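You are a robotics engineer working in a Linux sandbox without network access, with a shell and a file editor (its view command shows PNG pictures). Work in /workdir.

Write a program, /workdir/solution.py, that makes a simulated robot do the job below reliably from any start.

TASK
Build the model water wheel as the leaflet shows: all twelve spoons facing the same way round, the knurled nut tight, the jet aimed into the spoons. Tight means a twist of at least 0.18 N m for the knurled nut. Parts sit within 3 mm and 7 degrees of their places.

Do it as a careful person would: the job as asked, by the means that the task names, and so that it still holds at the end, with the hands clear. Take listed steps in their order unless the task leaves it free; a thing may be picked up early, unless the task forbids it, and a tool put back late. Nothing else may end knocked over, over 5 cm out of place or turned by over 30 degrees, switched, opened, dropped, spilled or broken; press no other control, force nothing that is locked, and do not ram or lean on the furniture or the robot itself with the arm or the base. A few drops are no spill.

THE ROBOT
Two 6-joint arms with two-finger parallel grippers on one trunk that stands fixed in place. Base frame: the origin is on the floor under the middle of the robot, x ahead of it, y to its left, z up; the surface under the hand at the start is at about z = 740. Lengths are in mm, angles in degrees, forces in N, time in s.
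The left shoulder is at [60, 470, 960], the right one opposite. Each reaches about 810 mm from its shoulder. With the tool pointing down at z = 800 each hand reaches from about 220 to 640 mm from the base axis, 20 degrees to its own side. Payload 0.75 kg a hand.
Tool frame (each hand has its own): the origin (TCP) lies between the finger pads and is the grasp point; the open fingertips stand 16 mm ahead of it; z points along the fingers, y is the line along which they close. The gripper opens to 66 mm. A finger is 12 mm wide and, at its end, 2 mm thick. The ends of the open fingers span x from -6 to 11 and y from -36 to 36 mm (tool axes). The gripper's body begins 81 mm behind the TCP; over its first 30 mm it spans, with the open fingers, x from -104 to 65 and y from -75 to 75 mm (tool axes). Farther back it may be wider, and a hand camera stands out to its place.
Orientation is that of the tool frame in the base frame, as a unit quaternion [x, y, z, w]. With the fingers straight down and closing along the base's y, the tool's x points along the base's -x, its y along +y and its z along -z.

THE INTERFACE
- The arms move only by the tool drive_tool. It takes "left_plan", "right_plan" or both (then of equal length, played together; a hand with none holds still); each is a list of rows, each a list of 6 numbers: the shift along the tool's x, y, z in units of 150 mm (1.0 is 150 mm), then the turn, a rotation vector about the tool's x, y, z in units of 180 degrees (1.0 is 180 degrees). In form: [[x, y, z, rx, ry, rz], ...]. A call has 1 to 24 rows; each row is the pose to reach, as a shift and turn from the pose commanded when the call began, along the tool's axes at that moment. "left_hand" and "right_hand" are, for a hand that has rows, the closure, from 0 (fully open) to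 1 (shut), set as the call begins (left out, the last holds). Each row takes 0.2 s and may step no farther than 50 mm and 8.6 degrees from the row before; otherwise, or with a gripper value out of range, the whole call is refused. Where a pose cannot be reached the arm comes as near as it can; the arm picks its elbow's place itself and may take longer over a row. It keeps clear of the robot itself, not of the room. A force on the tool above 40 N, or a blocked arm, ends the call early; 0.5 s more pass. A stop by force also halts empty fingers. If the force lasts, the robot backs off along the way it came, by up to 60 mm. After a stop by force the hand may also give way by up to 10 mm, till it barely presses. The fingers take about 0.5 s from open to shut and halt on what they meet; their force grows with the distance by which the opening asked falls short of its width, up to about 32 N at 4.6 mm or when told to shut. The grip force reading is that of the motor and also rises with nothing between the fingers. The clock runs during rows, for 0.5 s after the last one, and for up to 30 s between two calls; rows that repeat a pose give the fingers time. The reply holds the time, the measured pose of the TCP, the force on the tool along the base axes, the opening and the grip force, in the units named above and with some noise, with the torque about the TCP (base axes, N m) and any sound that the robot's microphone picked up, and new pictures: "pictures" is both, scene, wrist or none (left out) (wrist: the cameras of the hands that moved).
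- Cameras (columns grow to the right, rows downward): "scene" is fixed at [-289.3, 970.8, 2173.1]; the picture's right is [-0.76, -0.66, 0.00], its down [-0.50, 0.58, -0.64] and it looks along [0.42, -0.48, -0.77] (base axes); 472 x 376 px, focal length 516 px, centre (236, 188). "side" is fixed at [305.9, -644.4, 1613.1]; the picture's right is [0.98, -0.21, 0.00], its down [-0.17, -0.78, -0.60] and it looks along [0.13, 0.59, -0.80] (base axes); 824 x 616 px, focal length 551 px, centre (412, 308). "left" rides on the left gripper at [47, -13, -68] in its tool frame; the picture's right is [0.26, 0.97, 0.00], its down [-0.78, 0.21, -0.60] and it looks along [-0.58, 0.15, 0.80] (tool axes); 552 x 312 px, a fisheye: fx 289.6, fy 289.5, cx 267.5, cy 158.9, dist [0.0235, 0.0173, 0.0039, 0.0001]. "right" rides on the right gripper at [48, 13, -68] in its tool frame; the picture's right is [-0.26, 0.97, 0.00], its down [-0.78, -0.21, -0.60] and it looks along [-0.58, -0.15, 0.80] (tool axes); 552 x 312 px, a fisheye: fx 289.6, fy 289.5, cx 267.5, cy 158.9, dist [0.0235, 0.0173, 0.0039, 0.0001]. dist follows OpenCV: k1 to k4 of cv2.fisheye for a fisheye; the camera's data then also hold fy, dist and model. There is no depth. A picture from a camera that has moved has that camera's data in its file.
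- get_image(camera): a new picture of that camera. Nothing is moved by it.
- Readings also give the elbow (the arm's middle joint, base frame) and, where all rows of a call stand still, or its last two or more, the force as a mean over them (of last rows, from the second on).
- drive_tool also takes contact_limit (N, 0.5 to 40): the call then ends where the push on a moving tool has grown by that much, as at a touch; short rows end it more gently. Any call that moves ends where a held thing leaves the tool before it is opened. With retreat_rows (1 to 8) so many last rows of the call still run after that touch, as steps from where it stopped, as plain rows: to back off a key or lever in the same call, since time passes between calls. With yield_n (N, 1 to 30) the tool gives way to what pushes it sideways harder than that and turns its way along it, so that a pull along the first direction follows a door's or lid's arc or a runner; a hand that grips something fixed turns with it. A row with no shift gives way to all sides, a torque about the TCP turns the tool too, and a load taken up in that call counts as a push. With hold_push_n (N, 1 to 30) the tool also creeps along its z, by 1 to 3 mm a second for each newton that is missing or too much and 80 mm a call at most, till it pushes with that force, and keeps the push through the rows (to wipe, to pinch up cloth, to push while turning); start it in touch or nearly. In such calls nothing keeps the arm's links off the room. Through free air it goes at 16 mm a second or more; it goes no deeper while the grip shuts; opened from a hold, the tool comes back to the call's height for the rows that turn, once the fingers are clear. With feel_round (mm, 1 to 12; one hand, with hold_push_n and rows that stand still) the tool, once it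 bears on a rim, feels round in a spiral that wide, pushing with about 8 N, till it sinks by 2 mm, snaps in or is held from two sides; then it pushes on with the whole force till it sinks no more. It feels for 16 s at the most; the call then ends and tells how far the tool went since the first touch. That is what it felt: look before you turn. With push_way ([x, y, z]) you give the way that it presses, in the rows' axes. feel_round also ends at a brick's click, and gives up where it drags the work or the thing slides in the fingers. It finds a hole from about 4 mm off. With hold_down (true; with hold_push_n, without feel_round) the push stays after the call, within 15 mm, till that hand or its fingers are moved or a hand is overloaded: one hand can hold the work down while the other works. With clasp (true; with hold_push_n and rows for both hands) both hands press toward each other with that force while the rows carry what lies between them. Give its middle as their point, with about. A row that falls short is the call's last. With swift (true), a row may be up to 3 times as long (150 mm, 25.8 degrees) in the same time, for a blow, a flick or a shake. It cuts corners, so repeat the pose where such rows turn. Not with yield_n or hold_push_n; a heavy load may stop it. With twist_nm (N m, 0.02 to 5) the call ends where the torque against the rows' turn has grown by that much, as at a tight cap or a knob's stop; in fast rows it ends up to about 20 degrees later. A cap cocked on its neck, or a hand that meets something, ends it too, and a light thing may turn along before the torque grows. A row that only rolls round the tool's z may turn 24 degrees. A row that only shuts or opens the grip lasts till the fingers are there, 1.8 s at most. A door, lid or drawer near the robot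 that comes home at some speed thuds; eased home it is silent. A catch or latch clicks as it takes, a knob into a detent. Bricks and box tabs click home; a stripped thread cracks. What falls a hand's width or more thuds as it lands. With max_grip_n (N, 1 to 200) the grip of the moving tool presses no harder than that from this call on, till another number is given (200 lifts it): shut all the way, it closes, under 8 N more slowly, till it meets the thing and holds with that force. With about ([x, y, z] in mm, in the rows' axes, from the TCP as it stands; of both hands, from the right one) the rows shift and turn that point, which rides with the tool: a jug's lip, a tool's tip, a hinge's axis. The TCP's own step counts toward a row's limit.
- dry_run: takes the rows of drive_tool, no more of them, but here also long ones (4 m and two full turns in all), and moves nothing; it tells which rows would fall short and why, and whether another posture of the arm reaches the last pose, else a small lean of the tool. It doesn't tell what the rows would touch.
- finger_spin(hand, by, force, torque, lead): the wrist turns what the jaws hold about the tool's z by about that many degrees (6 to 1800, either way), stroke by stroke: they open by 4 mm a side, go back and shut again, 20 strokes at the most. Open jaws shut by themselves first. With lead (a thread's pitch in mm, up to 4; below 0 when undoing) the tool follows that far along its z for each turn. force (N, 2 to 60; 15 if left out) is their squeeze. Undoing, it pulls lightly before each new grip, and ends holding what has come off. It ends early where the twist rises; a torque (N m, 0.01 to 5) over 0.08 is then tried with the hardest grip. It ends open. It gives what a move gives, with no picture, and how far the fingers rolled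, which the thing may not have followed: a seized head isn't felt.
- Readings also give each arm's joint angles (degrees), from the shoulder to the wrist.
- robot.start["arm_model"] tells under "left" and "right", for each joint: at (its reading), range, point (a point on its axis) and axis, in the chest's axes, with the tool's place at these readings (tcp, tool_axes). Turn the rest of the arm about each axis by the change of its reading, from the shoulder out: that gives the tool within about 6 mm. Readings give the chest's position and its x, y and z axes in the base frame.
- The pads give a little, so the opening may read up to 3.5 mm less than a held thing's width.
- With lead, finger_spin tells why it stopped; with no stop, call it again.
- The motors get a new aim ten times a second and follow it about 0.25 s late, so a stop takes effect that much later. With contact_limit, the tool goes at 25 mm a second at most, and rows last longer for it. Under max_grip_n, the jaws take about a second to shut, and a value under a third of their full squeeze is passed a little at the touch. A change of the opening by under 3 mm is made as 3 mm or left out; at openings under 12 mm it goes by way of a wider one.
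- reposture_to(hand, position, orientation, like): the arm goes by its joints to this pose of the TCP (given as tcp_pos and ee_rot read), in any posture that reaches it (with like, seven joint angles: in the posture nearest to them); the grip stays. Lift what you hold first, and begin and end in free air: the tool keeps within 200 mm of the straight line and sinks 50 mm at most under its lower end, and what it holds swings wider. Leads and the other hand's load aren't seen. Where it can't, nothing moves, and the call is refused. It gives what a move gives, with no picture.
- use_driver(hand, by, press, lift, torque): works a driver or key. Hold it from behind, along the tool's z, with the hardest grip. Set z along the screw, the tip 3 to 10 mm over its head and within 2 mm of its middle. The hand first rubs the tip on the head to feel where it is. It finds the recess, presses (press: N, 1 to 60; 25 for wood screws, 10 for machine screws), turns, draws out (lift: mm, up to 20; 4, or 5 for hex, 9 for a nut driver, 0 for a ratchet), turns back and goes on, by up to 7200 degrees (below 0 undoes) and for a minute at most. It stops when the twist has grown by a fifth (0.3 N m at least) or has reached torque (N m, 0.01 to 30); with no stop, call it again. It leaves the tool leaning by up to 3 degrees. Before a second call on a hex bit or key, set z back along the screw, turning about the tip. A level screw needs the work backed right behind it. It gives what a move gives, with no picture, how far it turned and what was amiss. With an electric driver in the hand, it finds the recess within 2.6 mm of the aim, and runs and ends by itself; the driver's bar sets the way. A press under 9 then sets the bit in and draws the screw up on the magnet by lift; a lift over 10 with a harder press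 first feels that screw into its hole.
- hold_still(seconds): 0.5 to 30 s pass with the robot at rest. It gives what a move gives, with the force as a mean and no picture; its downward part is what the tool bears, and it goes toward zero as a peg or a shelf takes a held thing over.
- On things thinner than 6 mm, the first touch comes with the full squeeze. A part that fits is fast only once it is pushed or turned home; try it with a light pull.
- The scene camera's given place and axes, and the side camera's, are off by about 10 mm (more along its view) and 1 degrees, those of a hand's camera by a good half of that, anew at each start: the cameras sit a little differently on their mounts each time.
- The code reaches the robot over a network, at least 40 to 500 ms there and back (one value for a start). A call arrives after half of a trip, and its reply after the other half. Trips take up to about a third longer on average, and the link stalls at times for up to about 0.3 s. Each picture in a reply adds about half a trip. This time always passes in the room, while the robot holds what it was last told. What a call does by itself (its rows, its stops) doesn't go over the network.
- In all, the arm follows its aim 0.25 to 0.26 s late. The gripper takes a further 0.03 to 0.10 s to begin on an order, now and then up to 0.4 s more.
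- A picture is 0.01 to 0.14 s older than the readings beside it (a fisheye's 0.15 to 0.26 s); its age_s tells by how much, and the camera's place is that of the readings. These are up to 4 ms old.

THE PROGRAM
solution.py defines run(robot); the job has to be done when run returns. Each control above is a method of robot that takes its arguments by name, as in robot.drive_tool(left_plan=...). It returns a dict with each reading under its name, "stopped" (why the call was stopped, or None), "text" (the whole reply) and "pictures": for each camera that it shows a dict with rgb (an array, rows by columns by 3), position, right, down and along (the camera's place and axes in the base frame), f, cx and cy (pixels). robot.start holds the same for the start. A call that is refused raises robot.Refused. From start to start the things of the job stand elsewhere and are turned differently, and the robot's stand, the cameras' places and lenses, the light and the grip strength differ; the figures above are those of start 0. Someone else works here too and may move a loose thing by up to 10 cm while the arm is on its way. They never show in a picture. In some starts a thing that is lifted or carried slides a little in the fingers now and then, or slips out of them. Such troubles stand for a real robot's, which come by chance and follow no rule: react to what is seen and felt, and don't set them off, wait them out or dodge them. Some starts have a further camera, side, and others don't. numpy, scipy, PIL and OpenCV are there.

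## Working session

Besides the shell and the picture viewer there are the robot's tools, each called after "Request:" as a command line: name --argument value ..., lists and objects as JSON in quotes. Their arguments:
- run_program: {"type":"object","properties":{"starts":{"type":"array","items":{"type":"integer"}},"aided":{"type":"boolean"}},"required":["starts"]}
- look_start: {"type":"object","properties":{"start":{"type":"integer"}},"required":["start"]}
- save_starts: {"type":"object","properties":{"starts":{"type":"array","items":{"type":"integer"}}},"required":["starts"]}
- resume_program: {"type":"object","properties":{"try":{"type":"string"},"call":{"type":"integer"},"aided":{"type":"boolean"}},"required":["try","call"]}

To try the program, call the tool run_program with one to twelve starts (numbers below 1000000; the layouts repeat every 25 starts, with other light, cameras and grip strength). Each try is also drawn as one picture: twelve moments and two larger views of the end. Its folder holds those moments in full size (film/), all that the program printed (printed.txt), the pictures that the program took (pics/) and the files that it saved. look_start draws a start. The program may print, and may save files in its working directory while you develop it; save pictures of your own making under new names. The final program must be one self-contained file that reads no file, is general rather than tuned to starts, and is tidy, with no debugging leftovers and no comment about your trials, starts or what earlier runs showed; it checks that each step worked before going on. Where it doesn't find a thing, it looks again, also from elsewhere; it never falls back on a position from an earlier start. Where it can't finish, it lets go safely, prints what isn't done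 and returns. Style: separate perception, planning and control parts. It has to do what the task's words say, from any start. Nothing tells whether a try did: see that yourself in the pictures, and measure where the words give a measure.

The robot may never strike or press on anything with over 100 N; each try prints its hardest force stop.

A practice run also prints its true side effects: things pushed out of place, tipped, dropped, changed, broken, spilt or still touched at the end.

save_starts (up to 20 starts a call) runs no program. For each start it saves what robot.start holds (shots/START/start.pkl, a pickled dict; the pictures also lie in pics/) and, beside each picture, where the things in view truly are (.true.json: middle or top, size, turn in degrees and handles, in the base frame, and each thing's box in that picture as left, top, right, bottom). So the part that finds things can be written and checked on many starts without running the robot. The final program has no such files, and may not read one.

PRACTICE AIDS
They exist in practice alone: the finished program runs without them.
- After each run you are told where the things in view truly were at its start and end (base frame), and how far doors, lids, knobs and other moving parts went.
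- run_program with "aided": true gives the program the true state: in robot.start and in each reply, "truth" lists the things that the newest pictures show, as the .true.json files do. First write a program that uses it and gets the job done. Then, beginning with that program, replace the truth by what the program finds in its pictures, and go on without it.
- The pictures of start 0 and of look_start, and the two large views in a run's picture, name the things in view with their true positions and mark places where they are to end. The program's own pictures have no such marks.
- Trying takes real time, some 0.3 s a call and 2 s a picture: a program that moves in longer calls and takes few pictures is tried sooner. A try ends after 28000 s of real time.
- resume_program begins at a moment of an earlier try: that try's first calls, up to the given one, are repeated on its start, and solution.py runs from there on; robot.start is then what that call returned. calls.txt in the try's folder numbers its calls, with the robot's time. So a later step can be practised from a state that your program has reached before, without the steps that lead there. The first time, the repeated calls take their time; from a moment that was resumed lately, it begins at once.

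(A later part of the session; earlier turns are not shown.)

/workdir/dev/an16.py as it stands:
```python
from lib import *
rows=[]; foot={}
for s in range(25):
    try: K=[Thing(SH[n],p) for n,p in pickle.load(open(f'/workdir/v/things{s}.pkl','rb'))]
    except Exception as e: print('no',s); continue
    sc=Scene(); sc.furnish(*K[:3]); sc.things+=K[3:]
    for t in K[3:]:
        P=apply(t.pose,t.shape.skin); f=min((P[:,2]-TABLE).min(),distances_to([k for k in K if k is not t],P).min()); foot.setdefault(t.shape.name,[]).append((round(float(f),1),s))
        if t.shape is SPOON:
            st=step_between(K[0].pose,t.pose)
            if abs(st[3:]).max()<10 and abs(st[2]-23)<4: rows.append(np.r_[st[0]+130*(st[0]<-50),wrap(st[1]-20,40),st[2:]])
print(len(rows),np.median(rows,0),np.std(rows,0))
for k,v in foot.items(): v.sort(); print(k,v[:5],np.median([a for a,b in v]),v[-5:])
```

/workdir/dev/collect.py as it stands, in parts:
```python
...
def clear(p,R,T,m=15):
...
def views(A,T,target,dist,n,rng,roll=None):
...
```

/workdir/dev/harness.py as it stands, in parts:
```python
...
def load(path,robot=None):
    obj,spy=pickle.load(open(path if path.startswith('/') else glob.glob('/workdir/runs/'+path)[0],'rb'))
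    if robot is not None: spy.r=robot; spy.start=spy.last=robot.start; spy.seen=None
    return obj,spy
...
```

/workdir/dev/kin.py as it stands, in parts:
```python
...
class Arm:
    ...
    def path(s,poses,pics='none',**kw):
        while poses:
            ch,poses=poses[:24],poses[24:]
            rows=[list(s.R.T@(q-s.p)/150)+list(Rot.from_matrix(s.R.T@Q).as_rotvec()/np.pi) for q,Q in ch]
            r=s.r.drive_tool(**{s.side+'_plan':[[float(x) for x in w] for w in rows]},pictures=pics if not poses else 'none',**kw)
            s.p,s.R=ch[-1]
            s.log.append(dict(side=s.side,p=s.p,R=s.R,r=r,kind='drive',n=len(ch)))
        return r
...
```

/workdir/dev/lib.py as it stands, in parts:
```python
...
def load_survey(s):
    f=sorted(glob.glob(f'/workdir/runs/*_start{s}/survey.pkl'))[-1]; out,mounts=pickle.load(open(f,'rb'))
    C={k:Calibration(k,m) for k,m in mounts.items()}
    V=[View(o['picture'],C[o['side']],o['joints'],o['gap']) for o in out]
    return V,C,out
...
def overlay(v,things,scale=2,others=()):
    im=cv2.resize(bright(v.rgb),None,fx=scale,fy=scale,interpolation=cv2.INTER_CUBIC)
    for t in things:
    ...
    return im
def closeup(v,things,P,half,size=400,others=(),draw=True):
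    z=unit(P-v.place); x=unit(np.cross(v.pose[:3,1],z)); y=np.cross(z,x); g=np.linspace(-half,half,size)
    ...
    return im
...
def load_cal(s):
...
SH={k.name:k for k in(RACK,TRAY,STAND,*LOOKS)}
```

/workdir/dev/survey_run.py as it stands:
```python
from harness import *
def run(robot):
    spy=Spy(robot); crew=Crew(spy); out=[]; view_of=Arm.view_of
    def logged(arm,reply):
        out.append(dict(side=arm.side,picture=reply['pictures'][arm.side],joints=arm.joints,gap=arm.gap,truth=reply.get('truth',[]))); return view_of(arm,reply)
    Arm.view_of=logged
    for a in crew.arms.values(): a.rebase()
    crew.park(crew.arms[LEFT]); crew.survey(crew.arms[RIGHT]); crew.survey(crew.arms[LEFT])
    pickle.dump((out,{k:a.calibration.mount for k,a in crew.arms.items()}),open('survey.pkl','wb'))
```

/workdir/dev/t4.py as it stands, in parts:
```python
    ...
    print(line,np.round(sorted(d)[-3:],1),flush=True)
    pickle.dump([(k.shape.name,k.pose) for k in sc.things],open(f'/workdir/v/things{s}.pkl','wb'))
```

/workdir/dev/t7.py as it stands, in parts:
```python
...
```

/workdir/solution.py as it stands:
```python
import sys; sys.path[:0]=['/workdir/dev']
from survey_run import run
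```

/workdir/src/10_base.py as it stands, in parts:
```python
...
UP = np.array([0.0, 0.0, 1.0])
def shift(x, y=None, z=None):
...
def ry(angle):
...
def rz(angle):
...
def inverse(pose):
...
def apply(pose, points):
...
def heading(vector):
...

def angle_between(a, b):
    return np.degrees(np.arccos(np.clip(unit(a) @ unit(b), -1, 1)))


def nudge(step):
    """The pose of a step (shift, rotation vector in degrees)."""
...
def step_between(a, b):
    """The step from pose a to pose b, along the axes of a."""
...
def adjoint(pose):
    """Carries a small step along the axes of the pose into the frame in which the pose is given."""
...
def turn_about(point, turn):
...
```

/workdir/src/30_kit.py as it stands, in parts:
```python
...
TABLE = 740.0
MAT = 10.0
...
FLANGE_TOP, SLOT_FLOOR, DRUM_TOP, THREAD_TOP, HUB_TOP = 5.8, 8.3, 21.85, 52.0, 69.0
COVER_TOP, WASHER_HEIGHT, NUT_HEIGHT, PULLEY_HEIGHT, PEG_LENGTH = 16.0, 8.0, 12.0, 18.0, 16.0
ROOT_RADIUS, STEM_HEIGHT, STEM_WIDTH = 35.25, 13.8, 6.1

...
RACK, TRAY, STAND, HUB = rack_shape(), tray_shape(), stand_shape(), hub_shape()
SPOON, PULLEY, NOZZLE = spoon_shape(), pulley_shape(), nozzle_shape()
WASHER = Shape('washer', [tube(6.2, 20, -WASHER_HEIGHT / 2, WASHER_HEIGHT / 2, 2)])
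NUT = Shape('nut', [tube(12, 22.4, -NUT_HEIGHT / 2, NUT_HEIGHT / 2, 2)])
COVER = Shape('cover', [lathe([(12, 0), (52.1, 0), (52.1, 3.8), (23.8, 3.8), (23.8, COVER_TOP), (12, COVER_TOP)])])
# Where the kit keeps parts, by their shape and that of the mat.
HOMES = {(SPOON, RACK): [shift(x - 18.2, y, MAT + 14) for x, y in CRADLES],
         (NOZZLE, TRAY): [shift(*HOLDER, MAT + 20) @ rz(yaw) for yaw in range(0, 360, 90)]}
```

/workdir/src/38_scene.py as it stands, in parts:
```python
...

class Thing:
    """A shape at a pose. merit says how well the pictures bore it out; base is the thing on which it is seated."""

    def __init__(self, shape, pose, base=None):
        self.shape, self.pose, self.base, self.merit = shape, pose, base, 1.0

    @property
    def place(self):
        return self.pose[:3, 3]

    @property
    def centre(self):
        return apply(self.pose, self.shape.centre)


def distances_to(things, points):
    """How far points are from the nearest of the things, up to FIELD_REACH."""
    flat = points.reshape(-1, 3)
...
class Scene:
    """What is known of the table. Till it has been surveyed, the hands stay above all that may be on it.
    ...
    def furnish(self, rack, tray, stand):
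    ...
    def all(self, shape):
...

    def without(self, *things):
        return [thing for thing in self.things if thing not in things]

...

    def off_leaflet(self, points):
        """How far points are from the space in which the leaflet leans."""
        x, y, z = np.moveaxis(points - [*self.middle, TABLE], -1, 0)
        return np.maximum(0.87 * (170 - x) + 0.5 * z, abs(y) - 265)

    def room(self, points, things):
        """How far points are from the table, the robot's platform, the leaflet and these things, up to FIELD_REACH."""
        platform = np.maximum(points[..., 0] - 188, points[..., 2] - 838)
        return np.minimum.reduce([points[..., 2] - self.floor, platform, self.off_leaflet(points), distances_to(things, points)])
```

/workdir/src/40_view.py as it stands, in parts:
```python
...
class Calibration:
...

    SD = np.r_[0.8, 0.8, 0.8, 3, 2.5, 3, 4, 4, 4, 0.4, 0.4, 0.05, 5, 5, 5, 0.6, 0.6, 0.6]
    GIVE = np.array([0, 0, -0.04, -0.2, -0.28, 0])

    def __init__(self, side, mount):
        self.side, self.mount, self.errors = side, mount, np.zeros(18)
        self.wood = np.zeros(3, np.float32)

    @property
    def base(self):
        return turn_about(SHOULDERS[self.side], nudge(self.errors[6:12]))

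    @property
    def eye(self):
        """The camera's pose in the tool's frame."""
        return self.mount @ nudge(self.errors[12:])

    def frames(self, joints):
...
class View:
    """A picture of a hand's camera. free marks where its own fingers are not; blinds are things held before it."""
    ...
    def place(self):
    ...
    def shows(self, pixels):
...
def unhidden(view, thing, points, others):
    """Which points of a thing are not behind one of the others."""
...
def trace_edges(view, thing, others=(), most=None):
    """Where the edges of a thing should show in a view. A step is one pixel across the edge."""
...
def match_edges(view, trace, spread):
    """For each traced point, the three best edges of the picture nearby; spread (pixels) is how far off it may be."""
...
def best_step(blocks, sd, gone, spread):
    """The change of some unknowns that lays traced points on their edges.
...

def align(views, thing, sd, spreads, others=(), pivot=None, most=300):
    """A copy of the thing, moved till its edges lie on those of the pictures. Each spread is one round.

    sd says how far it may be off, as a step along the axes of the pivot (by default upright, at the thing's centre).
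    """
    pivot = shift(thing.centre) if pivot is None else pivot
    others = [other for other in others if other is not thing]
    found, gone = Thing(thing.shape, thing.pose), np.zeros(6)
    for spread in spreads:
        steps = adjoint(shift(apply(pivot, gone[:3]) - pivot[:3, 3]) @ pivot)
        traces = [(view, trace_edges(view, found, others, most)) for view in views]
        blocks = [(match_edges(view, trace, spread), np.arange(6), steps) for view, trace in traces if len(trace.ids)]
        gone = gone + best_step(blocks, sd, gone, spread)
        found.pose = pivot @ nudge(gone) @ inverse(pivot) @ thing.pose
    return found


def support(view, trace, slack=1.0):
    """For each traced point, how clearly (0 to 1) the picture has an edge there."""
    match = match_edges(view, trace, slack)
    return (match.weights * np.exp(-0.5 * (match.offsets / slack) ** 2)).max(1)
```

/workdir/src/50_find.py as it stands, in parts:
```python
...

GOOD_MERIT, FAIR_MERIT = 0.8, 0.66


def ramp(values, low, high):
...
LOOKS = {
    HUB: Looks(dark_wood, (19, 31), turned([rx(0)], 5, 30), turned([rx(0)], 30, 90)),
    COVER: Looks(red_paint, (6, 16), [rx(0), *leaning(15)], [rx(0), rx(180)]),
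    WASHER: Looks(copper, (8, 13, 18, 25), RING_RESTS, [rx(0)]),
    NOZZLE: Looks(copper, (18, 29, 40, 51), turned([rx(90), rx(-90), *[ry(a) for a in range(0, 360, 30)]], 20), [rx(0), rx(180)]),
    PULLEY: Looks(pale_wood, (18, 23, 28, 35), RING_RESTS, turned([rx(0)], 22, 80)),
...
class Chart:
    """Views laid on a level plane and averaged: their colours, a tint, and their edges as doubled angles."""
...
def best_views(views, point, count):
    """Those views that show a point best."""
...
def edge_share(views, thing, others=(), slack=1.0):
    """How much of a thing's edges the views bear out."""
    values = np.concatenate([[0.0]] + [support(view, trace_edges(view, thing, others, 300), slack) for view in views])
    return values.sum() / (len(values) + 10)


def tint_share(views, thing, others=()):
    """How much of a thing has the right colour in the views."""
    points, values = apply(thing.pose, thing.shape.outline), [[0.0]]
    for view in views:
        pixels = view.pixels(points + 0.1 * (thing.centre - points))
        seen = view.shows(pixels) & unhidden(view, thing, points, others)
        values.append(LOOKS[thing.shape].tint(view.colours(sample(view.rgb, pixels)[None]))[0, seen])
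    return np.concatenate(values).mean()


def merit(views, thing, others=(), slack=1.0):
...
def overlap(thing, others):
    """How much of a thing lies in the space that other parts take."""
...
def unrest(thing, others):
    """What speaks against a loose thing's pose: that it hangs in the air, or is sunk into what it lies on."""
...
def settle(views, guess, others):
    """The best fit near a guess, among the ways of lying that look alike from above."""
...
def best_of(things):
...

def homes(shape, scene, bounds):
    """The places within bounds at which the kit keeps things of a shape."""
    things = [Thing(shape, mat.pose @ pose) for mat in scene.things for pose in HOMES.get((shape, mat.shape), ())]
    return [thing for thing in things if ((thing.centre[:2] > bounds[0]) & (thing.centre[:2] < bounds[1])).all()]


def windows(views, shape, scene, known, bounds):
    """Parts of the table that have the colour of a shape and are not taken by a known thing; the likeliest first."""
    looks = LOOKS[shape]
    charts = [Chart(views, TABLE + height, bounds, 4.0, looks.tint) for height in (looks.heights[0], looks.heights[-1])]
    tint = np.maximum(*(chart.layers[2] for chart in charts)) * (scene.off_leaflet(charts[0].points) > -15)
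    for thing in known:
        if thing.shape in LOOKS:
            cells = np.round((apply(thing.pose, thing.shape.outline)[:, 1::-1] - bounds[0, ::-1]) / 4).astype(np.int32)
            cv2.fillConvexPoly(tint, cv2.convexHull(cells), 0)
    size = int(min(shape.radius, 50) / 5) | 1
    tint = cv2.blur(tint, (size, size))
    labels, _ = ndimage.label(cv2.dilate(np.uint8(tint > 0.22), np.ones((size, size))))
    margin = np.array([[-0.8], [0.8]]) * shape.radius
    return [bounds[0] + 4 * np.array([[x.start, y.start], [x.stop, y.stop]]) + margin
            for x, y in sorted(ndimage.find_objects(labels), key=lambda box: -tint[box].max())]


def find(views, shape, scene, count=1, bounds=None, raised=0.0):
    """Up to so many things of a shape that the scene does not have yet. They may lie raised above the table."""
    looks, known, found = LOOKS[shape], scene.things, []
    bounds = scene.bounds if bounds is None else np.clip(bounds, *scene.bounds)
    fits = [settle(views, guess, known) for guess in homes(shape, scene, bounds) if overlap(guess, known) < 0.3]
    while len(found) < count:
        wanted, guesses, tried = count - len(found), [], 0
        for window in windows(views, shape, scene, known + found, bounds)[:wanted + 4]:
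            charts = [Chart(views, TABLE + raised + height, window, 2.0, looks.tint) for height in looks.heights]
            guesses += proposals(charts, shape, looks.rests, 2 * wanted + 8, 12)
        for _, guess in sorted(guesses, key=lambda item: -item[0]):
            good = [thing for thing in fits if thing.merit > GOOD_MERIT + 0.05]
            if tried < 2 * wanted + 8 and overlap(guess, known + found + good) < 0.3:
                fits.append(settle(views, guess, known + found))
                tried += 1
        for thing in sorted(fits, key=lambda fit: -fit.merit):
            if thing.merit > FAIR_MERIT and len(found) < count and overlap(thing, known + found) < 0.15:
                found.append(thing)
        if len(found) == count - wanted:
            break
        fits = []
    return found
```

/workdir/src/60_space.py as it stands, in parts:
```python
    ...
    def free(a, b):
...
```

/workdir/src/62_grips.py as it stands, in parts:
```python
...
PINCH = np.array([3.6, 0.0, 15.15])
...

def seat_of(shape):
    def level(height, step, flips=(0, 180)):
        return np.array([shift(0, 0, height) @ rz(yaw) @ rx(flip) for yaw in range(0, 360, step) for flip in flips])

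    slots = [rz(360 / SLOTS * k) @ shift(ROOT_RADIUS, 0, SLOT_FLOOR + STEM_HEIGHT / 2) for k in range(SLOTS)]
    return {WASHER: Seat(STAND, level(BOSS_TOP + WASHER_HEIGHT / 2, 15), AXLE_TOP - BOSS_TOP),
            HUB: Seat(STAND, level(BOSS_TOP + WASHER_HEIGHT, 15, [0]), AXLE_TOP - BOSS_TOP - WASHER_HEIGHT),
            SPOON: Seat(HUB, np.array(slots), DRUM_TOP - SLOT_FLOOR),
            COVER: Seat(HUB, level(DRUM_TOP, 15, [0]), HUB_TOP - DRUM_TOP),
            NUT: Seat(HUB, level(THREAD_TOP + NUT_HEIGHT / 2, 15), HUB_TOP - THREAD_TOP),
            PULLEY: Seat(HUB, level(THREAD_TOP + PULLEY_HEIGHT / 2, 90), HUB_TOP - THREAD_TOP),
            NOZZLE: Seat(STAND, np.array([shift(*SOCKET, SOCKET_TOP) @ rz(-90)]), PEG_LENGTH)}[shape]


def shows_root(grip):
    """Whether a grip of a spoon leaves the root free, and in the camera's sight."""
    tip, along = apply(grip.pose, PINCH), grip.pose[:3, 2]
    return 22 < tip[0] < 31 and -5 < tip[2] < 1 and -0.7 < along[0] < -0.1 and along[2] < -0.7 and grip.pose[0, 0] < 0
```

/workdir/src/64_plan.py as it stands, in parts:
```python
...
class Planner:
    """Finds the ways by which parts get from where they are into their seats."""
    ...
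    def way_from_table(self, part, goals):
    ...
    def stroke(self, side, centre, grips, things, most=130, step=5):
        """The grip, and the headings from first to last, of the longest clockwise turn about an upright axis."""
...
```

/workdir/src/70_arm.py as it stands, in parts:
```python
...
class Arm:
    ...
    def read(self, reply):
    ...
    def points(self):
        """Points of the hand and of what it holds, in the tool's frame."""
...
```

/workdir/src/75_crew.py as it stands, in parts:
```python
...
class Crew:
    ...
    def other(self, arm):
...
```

View /workdir/v/a.png

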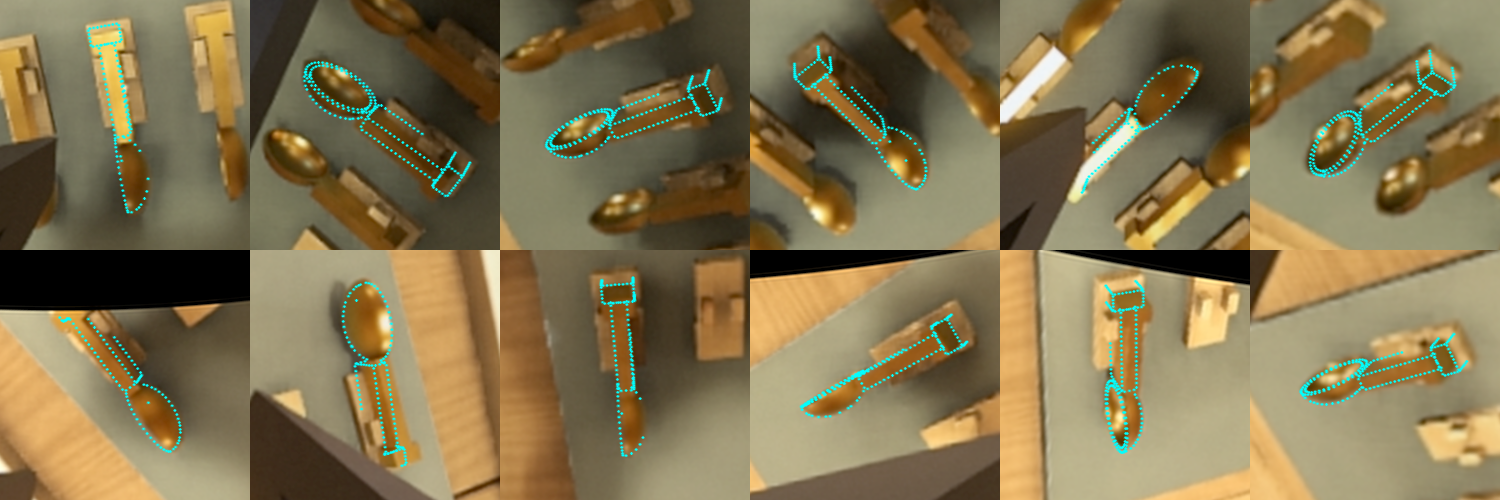

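```bash
cd /workdir; cat > dev/ed.py <<'EOF'
def sub(f,a,b,n=1):
    f='/workdir/'+f; s=open(f).read(); assert s.count(a)>=1,(f,a); assert n==0 or s.count(a)==1,('many',f,a); open(f,'w').write(s.replace(a,b))
def cut(f,a,b,new):
    """replace from the start of a up to the start of b (None: the end)"""
    f='/workdir/'+f; s=open(f).read(); i=s.index(a); j=len(s) if b is None else s.index(b,i+1); open(f,'w').write(s[:i]+new+s[j:])
EOF
cd dev; python3 - <<'EOF'
from ed import *
f='src/38_scene.py'
cut(f,'class Thing:','    @property\n    def place','''class Thing:
    """A shape at a pose.

    merit says how well the pictures bore it out, base is the thing on which it is seated, and riders are things
    (in its own frame) that are taken as one with it.
    """

    def __init__(self, shape, pose, base=None, riders=()):
        self.shape, self.pose, self.base, self.riders, self.merit = shape, pose, base, riders, 1.0

    def at(self, pose):
        return Thing(self.shape, pose, riders=self.riders)

    def pieces(self):
        return [self] + [rider.at(self.pose @ rider.pose) for rider in self.riders]

''')
cut(f,'    def without(','    def off_leaflet','''    def loose(self, shape):
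        return [thing for thing in self.all(shape) if thing.base is None]

    def seated(self, shape):
        return [thing for thing in self.all(shape) if thing.base is not None]

    def without(self, *things):
        return [thing for thing in self.things if thing not in things]

    def borne_by(self, base):
        """All that is seated on a thing, or on what is seated on it."""
        own = [thing for thing in self.things if thing.base is base]
        return own + [thing for one in own for thing in self.borne_by(one)]

    def laden(self, base):
        """A copy of a thing, with all that it bears as its riders."""
        riders = [thing.at(inverse(base.pose) @ thing.pose) for thing in self.borne_by(base)]
        return Thing(base.shape, base.pose, riders=riders)

    def move(self, base, pose):
        """Moves a thing, and all that it bears."""
        move = pose @ inverse(base.pose)
        for thing in (base, *self.borne_by(base)):
            thing.pose = move @ thing.pose

''')
sub(f,'''        return np.minimum.reduce([points[..., 2] - self.floor, platform, self.off_leaflet(points), distances_to(things, points)])''',
'''        fixtures = np.minimum.reduce([points[..., 2] - self.floor, platform, self.off_leaflet(points)])
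        return np.minimum(fixtures, distances_to(things, points))''')
sub(f,'''"""How far points are from the table, the robot's platform, the leaflet and these things, up to FIELD_REACH."""''','''"""How far points are from the table, the robot's platform, the leaflet and some things, up to FIELD_REACH."""''')
sub('src/10_base.py','def angle_between(a, b):','''def levelled(pose):
    return shift(pose[:3, 3]) @ rz(heading(pose[:2, 0]))


def angle_between(a, b):''')
f='src/40_view.py'
cut(f,'def align(views','def support(','''def trace_all(views, thing, others, most):
    """The traces of a thing and of its riders, each with its view."""
    pieces = thing.pieces()
    others = [other for other in others if other is not thing] + pieces
    traces = [(view, trace_edges(view, piece, others, most)) for view in views for piece in pieces]
    return [(view, trace) for view, trace in traces if len(trace.ids)]


def align(views, thing, sd, spreads, others=(), pivot=None, most=300):
    """A copy of the thing, moved till its edges lie on those of the pictures. Each spread is one round.

    sd says how far it may be off, as a step along the axes of the pivot (by default upright, at the thing's centre).
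    """
    pivot = shift(thing.centre) if pivot is None else pivot
    others = [other for other in others if other is not thing]
    found, gone = thing.at(thing.pose), np.zeros(6)
    for spread in spreads:
        steps = adjoint(shift(apply(pivot, gone[:3]) - pivot[:3, 3]) @ pivot)
        blocks = [(match_edges(view, trace, spread), np.arange(6), steps)
                  for view, trace in trace_all(views, found, others, most)]
        gone = gone + best_step(blocks, sd, gone, spread)
        found.pose = pivot @ nudge(gone) @ inverse(pivot) @ thing.pose
    return found


''')
f='src/50_find.py'
sub(f,'''    values = np.concatenate([[0.0]] + [support(view, trace_edges(view, thing, others, 300), slack) for view in views])
''','''    values = [support(view, trace, slack) for view, trace in trace_all(views, thing, others, 300)]
    values = np.concatenate([[0.0]] + values)
''')
sub(f,'''        seen = view.shows(pixels) & unhidden(view, thing, points, others)
''','''        seen = view.shows(pixels) & unhidden(view, thing, points, [*others, *thing.pieces()])
''')
cut(f,'def homes(','def windows(','''def at_home(views, shape, scene, bounds):
    """Fits for things of a shape at the free places, within bounds, where the kit keeps them."""
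    fits = []
    for guess in [Thing(shape, mat.pose @ pose) for mat in scene.things for pose in HOMES.get((shape, mat.shape), ())]:
        if (np.clip(guess.centre[:2], *bounds) == guess.centre[:2]).all() and overlap(guess, scene.things) < 0.3:
            near = best_views(views, guess.centre, 6)
            fits.append(align(near, guess, HOME_SD, (2.4, 1.5, 1.2), scene.things, most=200))
            fits[-1].merit = merit(near, fits[-1], scene.things)
    return fits


''')
sub(f,"    fits = [settle(views, guess, known) for guess in homes(shape, scene, bounds) if overlap(guess, known) < 0.3]\n","    fits = at_home(views, shape, scene, bounds)\n")
sub(f,"GOOD_MERIT, FAIR_MERIT = 0.8, 0.66\n","GOOD_MERIT, FAIR_MERIT = 0.8, 0.66\nHOME_SD = np.array([1.5, 1, 1, 1.5, 1.5, 1.5])\n")
sub(f,"good = [thing for thing in fits if thing.merit > GOOD_MERIT + 0.05]","good = [thing for thing in fits if thing.merit > GOOD_MERIT + 0.03]")
sub(f,"def windows(views, shape, scene, known, bounds):","def windows(views, shape, scene, known, bounds, raised):")
sub(f,"    charts = [Chart(views, TABLE + height, bounds, 4.0, looks.tint) for height in (looks.heights[0], looks.heights[-1])]","    charts = [Chart(views, TABLE + raised + looks.heights[end], bounds, 4.0, looks.tint) for end in (0, -1)]")
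sub(f,"        if thing.shape in LOOKS:\n            cells","        if thing.shape in LOOKS and not (raised and thing.shape in (HUB, COVER)):\n            cells")
sub(f,"known + found, bounds)[:wanted + 4]","known + found, bounds, raised)[:wanted + 4]")
f='src/30_kit.py'
sub(f,"shift(x - 18.2, y, MAT + 14)","shift(x - 18.1, y, MAT + 14.4)")
sub(f,"ROOT_RADIUS, STEM_HEIGHT","THREAD_START, PITCH = 46.3, 2.0\nROOT_RADIUS, STEM_HEIGHT")
f='src/62_grips.py'
sub(f,"level(THREAD_TOP + NUT_HEIGHT / 2, 15), HUB_TOP - THREAD_TOP)","level(THREAD_START + NUT_HEIGHT / 2, 15), HUB_TOP - THREAD_START)")
sub(f,"def seat_of(shape):","@cache\ndef seat_of(shape):")
cut(f,'def shows_root(',None,'''def root_cost(grip):
    """How far a grip of a spoon is from one that leaves the root free, and in the camera's sight."""
    tip, along = apply(grip.pose, PINCH), grip.pose[:3, 2]
    if not (19 < tip[0] < 41 and tip[2] < 4.5 and along[2] < -0.6):
        return np.inf
    return ((tip[0] - 26) / 7) ** 2 + 0.5 * max(tip[2] + 1, 0) + 10 * max(along[0] + 0.15, 0) + 12 * (grip.pose[0, 0] > 0)
''')
EOF
cat > ../src/58_check.py <<'EOF'
# ----------------------------------------------------------------------------------------------------------------
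# Perception: checking on known things
# ----------------------------------------------------------------------------------------------------------------

POOR_MERIT = 0.55
LOOSE_SD = np.array([3, 3, 2, 5, 5, 5])
BASE_SD = np.array([3, 3, 1, 0.3, 0.3, 3])
SEATED_SD = np.array([2, 2, 2, 3, 3, 3])
HELD_SD = np.array([3, 0.3, 3, 3, 6, 1.5])
NARROW, WIDE = (2.4, 1.5, 1.2), (7, 4.5, 2.4, 1.5, 1.2)


def refit(views, thing, sd, others, guesses=(), pivot=None, enough=GOOD_MERIT):
    """A known thing where the views have it. Guesses are further poses to begin from, if its own is not enough."""
    def fit(start, spreads, handicap):
        found = align(views, start, sd, spreads, others, pivot)
        found.merit = merit(views, found, others, 1.5) - handicap
        return found

    best = best_of([fit(thing, NARROW, 0.0), fit(thing, WIDE, 0.01)])
    if best.merit < enough:
        starts = sorted(map(thing.at, guesses), key=lambda start: -merit(views[-1:], start, others, 5))
        best = best_of([best] + [fit(start, WIDE, 0.04) for start in starts[:8]])
    return best


def refit_loose(views, part, scene):
    """A loose part near where it was."""
    others = scene.without(part)
    found = refit(views, part, LOOSE_SD, others)
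    found.merit -= unrest(found, others)
    return found if found.merit > GOOD_MERIT + 0.15 else best_of([found, settle(views, part, others)])


def refit_base(views, base, scene, laden=False):
    """The stand or the hub near where it was; laden, it is judged together with what it bears, and may have spun."""
    start = (scene.laden(base) if laden else base).at(levelled(base.pose))
    others = scene.without(base, *(scene.borne_by(base) if laden else ()))
    spun = [start.pose @ rz(yaw) for yaw in range(-45, 46, 5) if laden and base.shape is HUB]
    return refit(views, start, BASE_SD, others, spun)


def refit_held(view, shape, grip, others):
    """A part in the hand that took a view, by a grip from which it may have slid."""
    pinch, pose = view.tool @ shift(PINCH - 2 * UP), view.tool @ inverse(grip.pose)
    twins = [turn_about(shape.centre * [1, 0, 0], twin) for twin in LOOKS[SPOON].twins] if shape is SPOON else [np.eye(4)]
    slid = [pinch @ shift(x, 0, z) @ ry(angle) @ inverse(pinch) @ pose @ twin
            for x, z, angle, twin in itertools.product((-6, 0, 6), (-4, 0, 4), range(-60, 61, 12), twins)]
    bare = copy.copy(view)
    bare.blinds = []
    return refit([bare], Thing(shape, pose), HELD_SD, others, slid, pinch)


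def deviation(shape, pose, other):
    """How far apart two poses of a shape are, in mm and in degrees. The turn of a round part about its axis is free."""
    distance = np.linalg.norm(apply(pose, shape.centre) - apply(other, shape.centre))
    if shape in (WASHER, COVER, NUT):
        return distance, angle_between(pose[:3, 2], other[:3, 2])
    return distance, np.linalg.norm(step_between(pose, other)[3:])
EOF
export OMP_NUM_THREADS=1 OPENBLAS_NUM_THREADS=1; (python3 t7.py $(seq 0 12) > /tmp/t4a.txt 2>&1 &) ; python3 t7.py $(seq 13 24) > /tmp/t4b.txt 2>&1; sleep 35; cat /tmp/t4a.txt /tmp/t4b.txt | cut -d' ' -f1,8-20,23-; python3 an16.py | tail -4
```

```text
0: noz 91 pul 87 spo 94 92 92 90 n=12 nut 105 [2.1
1: noz 103 pul 93 spo 92 92 90 89 n=12 nut 106 [1.9 21s
2: noz 102 pul 91 spo 92 92 91 80 n=12 nut 99 [2. 20s
3: noz 89 pul 87 spo 85 85 84 84 n=12 nut 100 [2.9
4: noz 99 pul 87 spo 90 90 89 86 n=12 nut 114 [1.9
5: noz 102 pul 90 spo 87 85 85 80 n=12 nut 109 [2.1
6: noz 100 pul 84 spo 80 79 78 76 n=12 nut 97 [1.9
7: noz 103 pul 91 spo 85 84 83 78 n=12 nut 107 [3.1
8: noz 98 pul 90 spo 95 95 93 92 n=12 nut 103 [1. 21s
9: noz 86 pul 79 spo 85 85 79 75 n=12 nut 105 [2.4
10: noz  pul 87 spo 90 89 88 83 n=12 nut 94 [2.2
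11: noz 104 pul 93 spo 91 89 89 86 n=12 nut 102 [1.5
12: noz 93 pul 90 spo 86 85 84 81 n=12 nut 103 [1.2
13: noz 93 pul 83 spo 86 86 86 86 n=12 nut 98 [1.6
14: noz 87 pul 82 spo 93 93 89 88 n=12 nut 116 [2.3
15: noz 98 pul 82 spo 90 90 89 84 n=12 nut 101 [1.9
16: noz 97 pul 93 spo 85 83 82 81 n=12 nut 98 [3.2
17: noz 85 pul 88 spo 90 90 89 85 n=12 nut 107 [2.1
18: noz 97 pul 92 spo 92 92 91 90 n=12 nut 113 [1.8
19: noz 99 pul 100 spo 94 92 90 77 n=12 nut 110 [2.5
20: noz 98 pul 98 spo 94 93 93 92 n=12 nut 102 [1.5
21: noz 99 pul 88 spo 89 89 88 87 n=12 nut 100 [1.9
22: noz 105 pul 82 spo 88 88 87 86 n=12 nut 112 [2.2
23: noz 74 pul 93 spo 82 82 80 79 n=12 nut 112 [2.7
24: noz 93 pul 95 spo 93 93 89 70 n=11 nut 108 [ 23s
nozzle [(-0.6, 16), (-0.0, 9), (-0.0, 13), (-0.0, 18), (0.1, 12)] 2.4 [(2.7, 15), (2.8, 17), (2.9, 20), (3.7, 14), (3.7, 21)]
pulley [(-0.5, 10), (-0.4, 17), (-0.1, 22), (-0.0, 8), (-0.0, 14)] 0.6 [(0.7, 13), (0.7, 19), (0.8, 4), (0.9, 1), (0.9, 12)]
spoon [(-3.6, 23), (-3.2, 23), (-2.8, 5), (-2.7, 7), (-2.7, 16)] -0.3 [(0.7, 19), (0.7, 22), (0.8, 7), (1.0, 16), (2.2, 22)]
nut [(-0.8, 4), (-0.8, 23), (-0.5, 11), (-0.5, 13), (-0.5, 14)] 0.1 [(0.5, 18), (0.6, 6), (0.8, 7), (1.4, 2), (1.4, 20)]
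```

```bash
cd /workdir/dev; export OMP_NUM_THREADS=1 OPENBLAS_NUM_THREADS=1; cat > t12.py <<'EOF'
from lib import *
ims=[]
for s in map(int,sys.argv[2:]):
    V,C,W,T=load_cal(s); K=[Thing(SH[n],p) for n,p in pickle.load(open(f'/workdir/v/things{s}.pkl','rb'))]
    for t in [k for k in K if k.shape.name==sys.argv[1]]:
        print(s,t.place.round(),'x',t.pose[:3,0].round(1),'z',t.pose[:3,2].round(1))
        for v in best_views(V,t.centre,2):
            im=closeup(v,[t],t.centre,42,190,K); cv2.putText(im,str(s),(3,14),0,.5,(0,0,255),1); ims.append(im)
ims+=[0*ims[0]]*(-len(ims)%8)
cv2.imwrite('/workdir/v/a.png',np.vstack([np.hstack(ims[k:k+8]) for k in range(0,len(ims),8)]))
EOF
python3 t12.py nozzle 0 1 2 3 4 5 6 9 12 14 15 16 17 20 21 23
```

```text
0 [ 568. -382.  769.] x [ 0.7  0.1 -0.7] z [0.7 0.1 0.7]
1 [ 459. -491.  759.] x [ 0.2  1.  -0. ] z [-0.  0.  1.]
2 [ 453. -479.  759.] x [-0.7  0.7 -0. ] z [0. 0. 1.]
3 [ 598. -502.  759.] x [1.  0.1 0. ] z [-0.  0.  1.]
4 [ 455. -513.  769.] x [1.  0.1 0. ] z [-0.  0.  1.]
5 [ 504. -497.  759.] x [-1.   0.2 -0. ] z [-0.  0.  1.]
6 [ 471. -395.  768.] x [ 0.1  1.  -0. ] z [-0.  0.  1.]
9 [ 371. -539.  753.] x [-1.   0.2  0. ] z [-0.2 -1.   0. ]
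12 [ 455. -435.  757.] x [ 0.7  0.7 -0. ] z [ 0.7 -0.7 -0.1]
14 [ 569. -470.  761.] x [ 0.6 -0.8  0.2] z [-0.1  0.1  1. ]
15 [ 364. -497.  759.] x [-0.2  1.   0. ] z [-0. -0.  1.]
16 [ 424. -495.  757.] x [-0.8  0.6 -0. ] z [-0.6 -0.8 -0.1]
17 [ 426. -392.  769.] x [-0. -1.  0.] z [-0.  0.  1.]
20 [ 422. -440.  759.] x [-1.  -0.3 -0. ] z [-0.  0.  1.]
21 [ 324. -515.  770.] x [-0.8  0.5  0. ] z [ 0. -0.  1.]
23 [ 271. -412.  769.] x [-0.7 -0.6  0.4] z [0.3 0.2 0.9]
```

View /workdir/v/a.png

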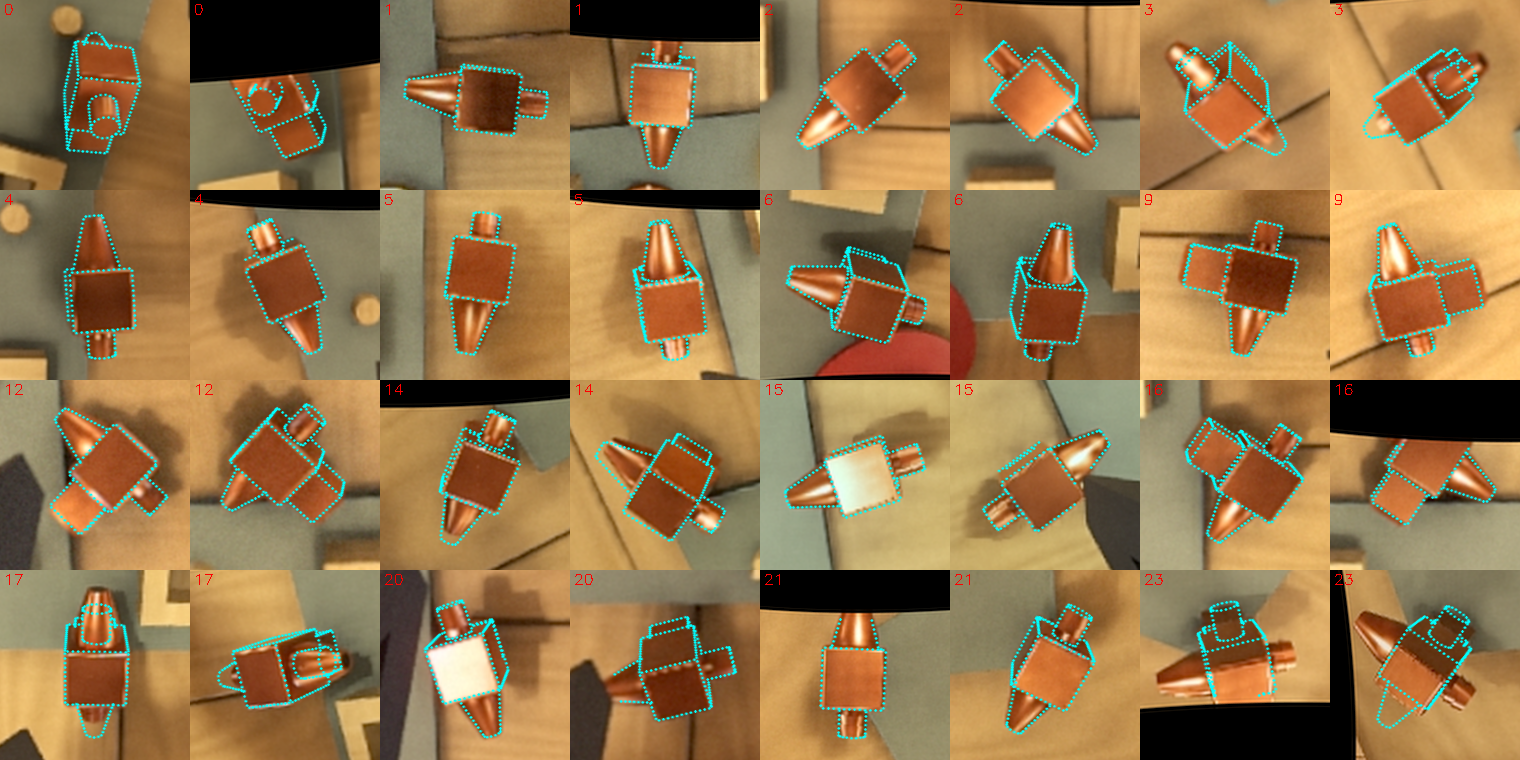

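```bash
cd /workdir/dev; cat > main.py <<'EOF'
"""dev runner: the real Job with logging, snapshots, checkpoints. RESUME='run_dir/ck_x.pkl' resumes."""
from lib import *
import lib, copyreg, traceback, resource
def _shape(name,k): return [v for v in vars(lib).values() if isinstance(v,Shape) and v.name==name][k]
def _red(sh):
    same=[v for v in vars(lib).values() if isinstance(v,Shape) and v.name==sh.name]; return _shape,(sh.name,[id(v) for v in same].index(id(sh)))
copyreg.pickle(Shape,_red)
View.__getstate__=lambda s:{**s.__dict__,'tensors':{},'rgb':None,'free':None}
View.__copy__=lambda s:(lambda v:(v.__dict__.update(s.__dict__),v)[1])(View.__new__(View))
from t9 import wdesc
class Spy:
    def __init__(s,r): s.r=r; s.start=r.start; s.n=0; s.last=r.start; s.seen=None
    def __getstate__(s): return {'n':s.n}
    def __setstate__(s,d): s.__dict__.update(d)
    def __getattr__(s,name):
        if name.startswith('__') or name=='r': raise AttributeError(name)
        if name=='Refused': return s.r.Refused
        def f(**k):
            rep=getattr(s.r,name)(**k); s.n+=1; s.last=rep; s.seen=rep.get('truth') or s.seen
            for w in ('thud','crack','click'):
                if w in rep['text']: log('SOUND',w)
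            return rep
        return f
S=[None]
def log(*a):
    with open('log.txt','a') as f: print(S[0].n if S[0] else 0,*[np.round(x,1) if isinstance(x,np.ndarray) else f'{x:.2f}' if isinstance(x,float) else x for x in a],file=f)
def patch(owner,name):
    def deco(f):
        old=getattr(owner,name); setattr(owner,name,lambda *a,**k:f(old,*a,**k))
    return deco
def caller(skip=('<lambda>','_')):
    return [f.name for f in traceback.extract_stack()[:-1] if '/src/' in f.filename][-1]
@patch(Arm,'view_of')
def _(old,s,reply):
    v=old(s,reply); v.n=S[0].n; return v
@patch(lib,'refit')
def _(old,views,thing,sd,others,guesses=(),pivot=None,**k):
    t=time.process_time(); f=old(views,thing,sd,others,guesses,pivot,**k); tag=caller().replace('refit_','')
    st=np.r_[f.centre-thing.centre,step_between(thing.pose,f.pose)[3:]]
    log(' ',tag,thing.shape.name,views[-1].calibration.side[0],len(views),'m',float(f.merit),st,f'{time.process_time()-t:.1f}s')
    if not(tag=='sits' and glob.glob(f'o{S[0].n:04d}_sits*')): cv2.imwrite(f'o{S[0].n:04d}_{tag}_{thing.shape.name}.jpg',overlay(views[-1],f.pieces(),1.5,[o for o in others if o is not thing]),[1,80])
    with open('refits.pkl','ab') as o: pickle.dump((S[0].n,tag,views,thing,sd,list(others),pivot,f),o)
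    return f
@patch(Planner,'way')
def _(old,s,shape,*a,**k):
    t=time.process_time(); w=old(s,shape,*a,**k); log('  way',caller()[4:],wdesc(shape,w),f'{time.process_time()-t:.1f}s'); return w
@patch(Crew,'shut')
def _(old,s,arm,grip,*a):
    try: old(s,arm,grip,*a)
    finally: log('  shut',arm.side[0],'gap',float(arm.gap),'of',grip.width)
@patch(Crew,'reach')
def _(old,s,arm,goal):
    try: old(s,arm,goal)
    finally: log('  reach',step_between(arm.pose,goal))
@patch(Crew,'lower')
def _(old,s,arm,goal,entry):
    follow=arm.follow; out=[]
    def f(aims,*a,**k):
        r=follow(aims,*a,**k); d=apply(inverse(goal),(arm.pose@arm.load.pose)[:3,3]); out.append(('o' if len(aims)>12 else '')+f'{d[0]:.1f},{d[1]:.1f},{(arm.pose@arm.load.pose-goal)[2,3]:.1f}'); return r
    arm.follow=f
    try: return old(s,arm,goal,entry)
    finally: del arm.follow; log('  lower',' '.join(out))
@patch(Crew,'turn_wheel')
def _(old,s,hub,angle): log('  turn_wheel',angle); return old(s,hub,angle)
@patch(Crew,'put_down')
def _(old,s,arm): log('  put_down'); return old(s,arm)
@patch(Arm,'twist_about')
def _(old,s,p):
    t=old(s,p); TW.append(f'{t*100:.0f}'); return t
TW=[]
@patch(Job,'check_nut')
def _(old,s,*a):
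    g=old(s,*a); log('  nut gap',float(g),'twists',' '.join(TW)); TW.clear(); return g
@patch(lib,'find')
def _(old,views,shape,*a,**k):
    t=time.process_time(); f=old(views,shape,*a,**k); log('  find',shape.name,' '.join(f'{x.merit:.2f}' for x in f),f[0].centre if len(f)==1 else '',f'{time.process_time()-t:.0f}s'); return f
@patch(Job,'choose')
def _(old,s,shape):
    part,way=old(s,shape); log('  chose',shape.name,part.centre); return part,way
@patch(Job,'recover')
def _(old,s,trouble):
    log('TROUBLE',trouble); 
    if S[0].seen: pickle.dump(S[0].seen,open(f'truth{S[0].n}.pkl','wb'))
    return old(s,trouble)
def start(robot,resume=None,upto=99,first=None):
    if resume:
        job,spy,index=pickle.load(open('/workdir/runs/'+resume,'rb')); spy.r=robot; spy.start=spy.last=robot.start; spy.seen=None
    else: spy=Spy(robot); job=Job(spy); index=0
    S[0]=spy; steps=job.steps(); t0=time.time()
    for k,(name,step) in list(enumerate(steps))[index:upto]:
        log('STEP',k,name); ok=job.persist(name,step)
        if not ok: log('FAILED',name); print('NOT DONE',name); job.persist(*steps[-1]); break
        pickle.dump((job,spy,k+1),open(f'ck_{k+1}.pkl','wb'))
    log('END',f'cpu {time.process_time():.0f}s wall {time.time()-t0:.0f}s mem {resource.getrusage(0).ru_maxrss//1024}MB')
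EOF
cat > go.sh <<'EOF'
#!/bin/bash
# go.sh [resume ck] [upto]
printf "import sys; sys.path[:0]=['/workdir/dev']\nfrom main import start\ndef run(robot): start(robot,%s,%s)\n" "$([ -n "$1" ] && echo "'$1'" || echo None)" "${2:-99}" > /workdir/solution.py
EOF
chmod +x go.sh; cat > t9.py <<'EOF'
from lib import *
def gdesc(shape,g):
    tip=apply(g.pose,PINCH); z=g.pose[:3,2]
    if shape is SPOON:
        face=abs(g.pose[1,1])>.7
        return f"{'F' if face else 'E'}{'-+'[int(z[2 if face else 1]>0)]}x{tip[0]:.0f}l{np.degrees(np.arcsin(z[0])):.0f}c{'rb'[int(g.pose[0,0]>0)]}"
    return f"w{g.width:.0f}l{angle_between(z,-UP):.0f}"
def wdesc(shape,w): return 'NONE' if w is None else f'{w.cost:.1f} '+' > '.join(h.side[0].upper()+':'+gdesc(shape,h.grip) for h in w.holds)
if __name__=='__main__':
  for s in map(int,sys.argv[1:]):
    V,C,W,T=load_cal(s); K=[Thing(SH[n],p) for n,p in pickle.load(open(f'/workdir/v/things{s}.pkl','rb'))]
    sc=Scene(); sc.furnish(*K[:3]); sc.things+=K[3:]; P=Planner(sc,C); stand=K[2]; out=[]; t=time.time(); passes=0
    for sh in (WASHER,HUB,SPOON,COVER,NUT,PULLEY,NOZZLE):
        seat=seat_of(sh); base=sc.all(seat.base)[0]; goals=base.pose@seat.poses
        while sc.loose(sh):
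            order=P.in_turn(sc.loose(sh)); w=None
            for part in order:
                w=P.way_from_table(part,goals)
                if w: break
            if w is None: part=sc.loose(sh)[0]
            if w is None or len(w.holds)>(2 if sh is SPOON else 1) or w.cost>(17 if sh is SPOON else 9): out.append(f'{sh.name}{"" if w else part.centre.round()} '+wdesc(sh,w)+('' if order else ' nopick'))
            passes+=len(w.holds)-1 if w else 0
            part.pose=goals[len(sc.seated(sh))]; part.base=base
            if sh is NUT:
                T=P.tightenings(part); out.append('tight '+' '.join(f'{x[0].side[0]}{np.ptp(x[0].headings)}/{x[0].cost:.0f}' for x in T))
            if sh is HUB:
                part.pose=goals[0]; T=[P.stroke(sd,SLEEVE_GRIPS,part.pose,K[:3],150) for sd in C]; out.append('turn '+' '.join(f'{x.side[0]}{np.ptp(x.headings)}' for x in T if x))
    print(s,f'{time.time()-t:.0f}s p{passes}','; '.join(out),flush=True)
EOF
export OMP_NUM_THREADS=1 OPENBLAS_NUM_THREADS=1; (python3 t7.py $(seq 0 12) > /tmp/t4a.txt 2>&1; python3 t9.py $(seq 0 12) > /tmp/t9a.txt 2>&1; touch /tmp/donea ) & rm -f /tmp/donea; python3 t7.py $(seq 13 24) > /tmp/t4b.txt 2>&1; timeout 250 python3 t9.py $(seq 13 24) > /tmp/t9b.txt 2>&1; cat /tmp/t4a.txt /tmp/t4b.txt | cut -d' ' -f1,9 | tr '\n' ' '; cat /tmp/t9a.txt /tmp/t9b.txt
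```

```text
0: 93 1: 101 2: 101 3: 99 4: 98 5: 101 6: 98 7: 101 8: 96 9: 87 10:  11: 102 12: 93 13: 95 14: 94 15: 97 16: 96 17: 95 18: 97 19: 97 20: 96 21: 98 22: 105 23: 84 24: 91 0 19s p12 turn l90 r90; spoon 16.7 L:E+x32l15cb > R:E-x9l0cb > L:F-x31l-15cr; spoon 24.1 L:E-x20l0cr > R:F-x36l-30cr; tight l90/-2 r90/-2; nozzle 16.7 R:w25l60 > L:w18l180 > R:w25l40
1 19s p7 turn l60 r90; spoon 14.3 L:E+x37l0cb > R:E-x15l15cb > L:F-x31l-30cr; spoon 15.4 L:E+x37l0cr > R:E-x15l15cb > L:F-x31l-30cr; spoon[546. 223. 757.] NONE nopick; spoon[397. 399. 749.] NONE nopick; tight r60/-1; nozzle[ 460. -487.  764.] NONE
2 6s p5 turn l90 r150; spoon 22.7 L:E+x14l0cb > R:F-x31l-30cr; tight r90/-2
3 6s p5 turn l90 r120; spoon[390. 402. 745.] NONE nopick; tight r90/-2 l90/-2
4 12s p8 turn l90 r150; spoon 14.1 L:E+x32l-15cr > R:E-x9l0cb > L:F-x31l-30cr; tight r90/-3 l90/-2
5 15s p7 turn l90 r150; spoon[287. 261. 750.] NONE; spoon[392. 113. 751.] NONE nopick; tight r90/-2
6 13s p5 turn l90 r90; tight l60/-1
7 5s p4 turn l60 r150; spoon[377. 393. 745.] NONE nopick; tight r60/-1
8 5s p2 turn l90 r150; spoon[246. 207. 746.] NONE nopick; tight r120/-3; pulley[ 683. -339.  749.] NONE nopick
9 5s p5 turn l90 r150; spoon[514. 398. 748.] NONE nopick; tight r60/-1 l30/0; nozzle 7.4 R:w18l120 > L:w25l0
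13 14s p6 turn l90 r90; spoon 20.8 L:E+x37l0cr > R:E-x9l0cb > L:F-x31l-15cr; tight l60/-1; nozzle 7.8 R:w18l120 > L:w25l0
14 9s p8 turn l90 r150; spoon[287. 312. 745.] NONE nopick; tight r90/-2 l90/-2; pulley 11.5 R:w54l45 > L:w54l150
15 17s p8 turn l90 r150; spoon 15.3 L:E+x32l0cr > R:E-x9l0cb > L:F-x31l-30cr; spoon 21.8 L:F-x20l0cb > R:F+x4l0cb > L:F-x31l-30cr; tight r90/-2 l90/-2; pulley[ 726. -342.  749.] NONE nopick
16 14s p9 turn l60 r150; spoon 15.8 L:E+x37l-30cb > R:E-x15l15cb > L:F-x31l-30cr; tight r60/-1; nozzle[ 417. -497.  756.] NONE
17 6s p6 turn l120 r120; spoon 20.0 L:E-x4l0cr > R:F-x31l-15cr; spoon[464. 456. 746.] NONE nopick; tight l90/-2 r90/-2
18 7s p6 turn l90 r90; spoon 19.8 L:E-x14l0cb > R:F-x31l-30cr; tight r90/-2
19 13s p9 turn l60 r120; spoon 19.3 L:E+x37l0cb > R:E-x15l15cb > L:F-x31l-30cr; spoon[347. 303. 746.] NONE nopick; tight r30/0
20 13s p10 turn l120 r120; spoon 14.4 L:E+x37l0cb > R:E-x9l0cb > L:F-x31l-15cr; tight r90/-2 l90/-2; nozzle 13.8 R:w25l20 > L:w18l180 > R:w25l40
21 20s p10 turn l30 r150; spoon 26.4 L:E+x37l-15cb > R:E-x15l15cb > L:F-x31l-30cr; spoon 29.0 L:E+x32l-45cb > R:E-x9l0cb > L:F-x31l-30cr; spoon[323.  67. 746.] NONE nopick; tight r60/-1; nozzle 13.4 R:w25l20 > L:w18l180 > R:w25l20
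22 6s p8 turn r150; spoon[632. 355. 746.] NONE nopick; tight r90/-2; pulley 18.1 R:w54l45; nozzle[ 457. -512.  774.] NONE
23 6s p5 turn l150 r150; spoon[233. 439. 746.] NONE nopick; tight l120/-3 r120/-3
24 6s p5 turn l150 r120; spoon[251. 324. 750.] NONE nopick; tight l120/-3 r90/-2; nozzle 9.4 R:w18l80 > L:w25l0
```

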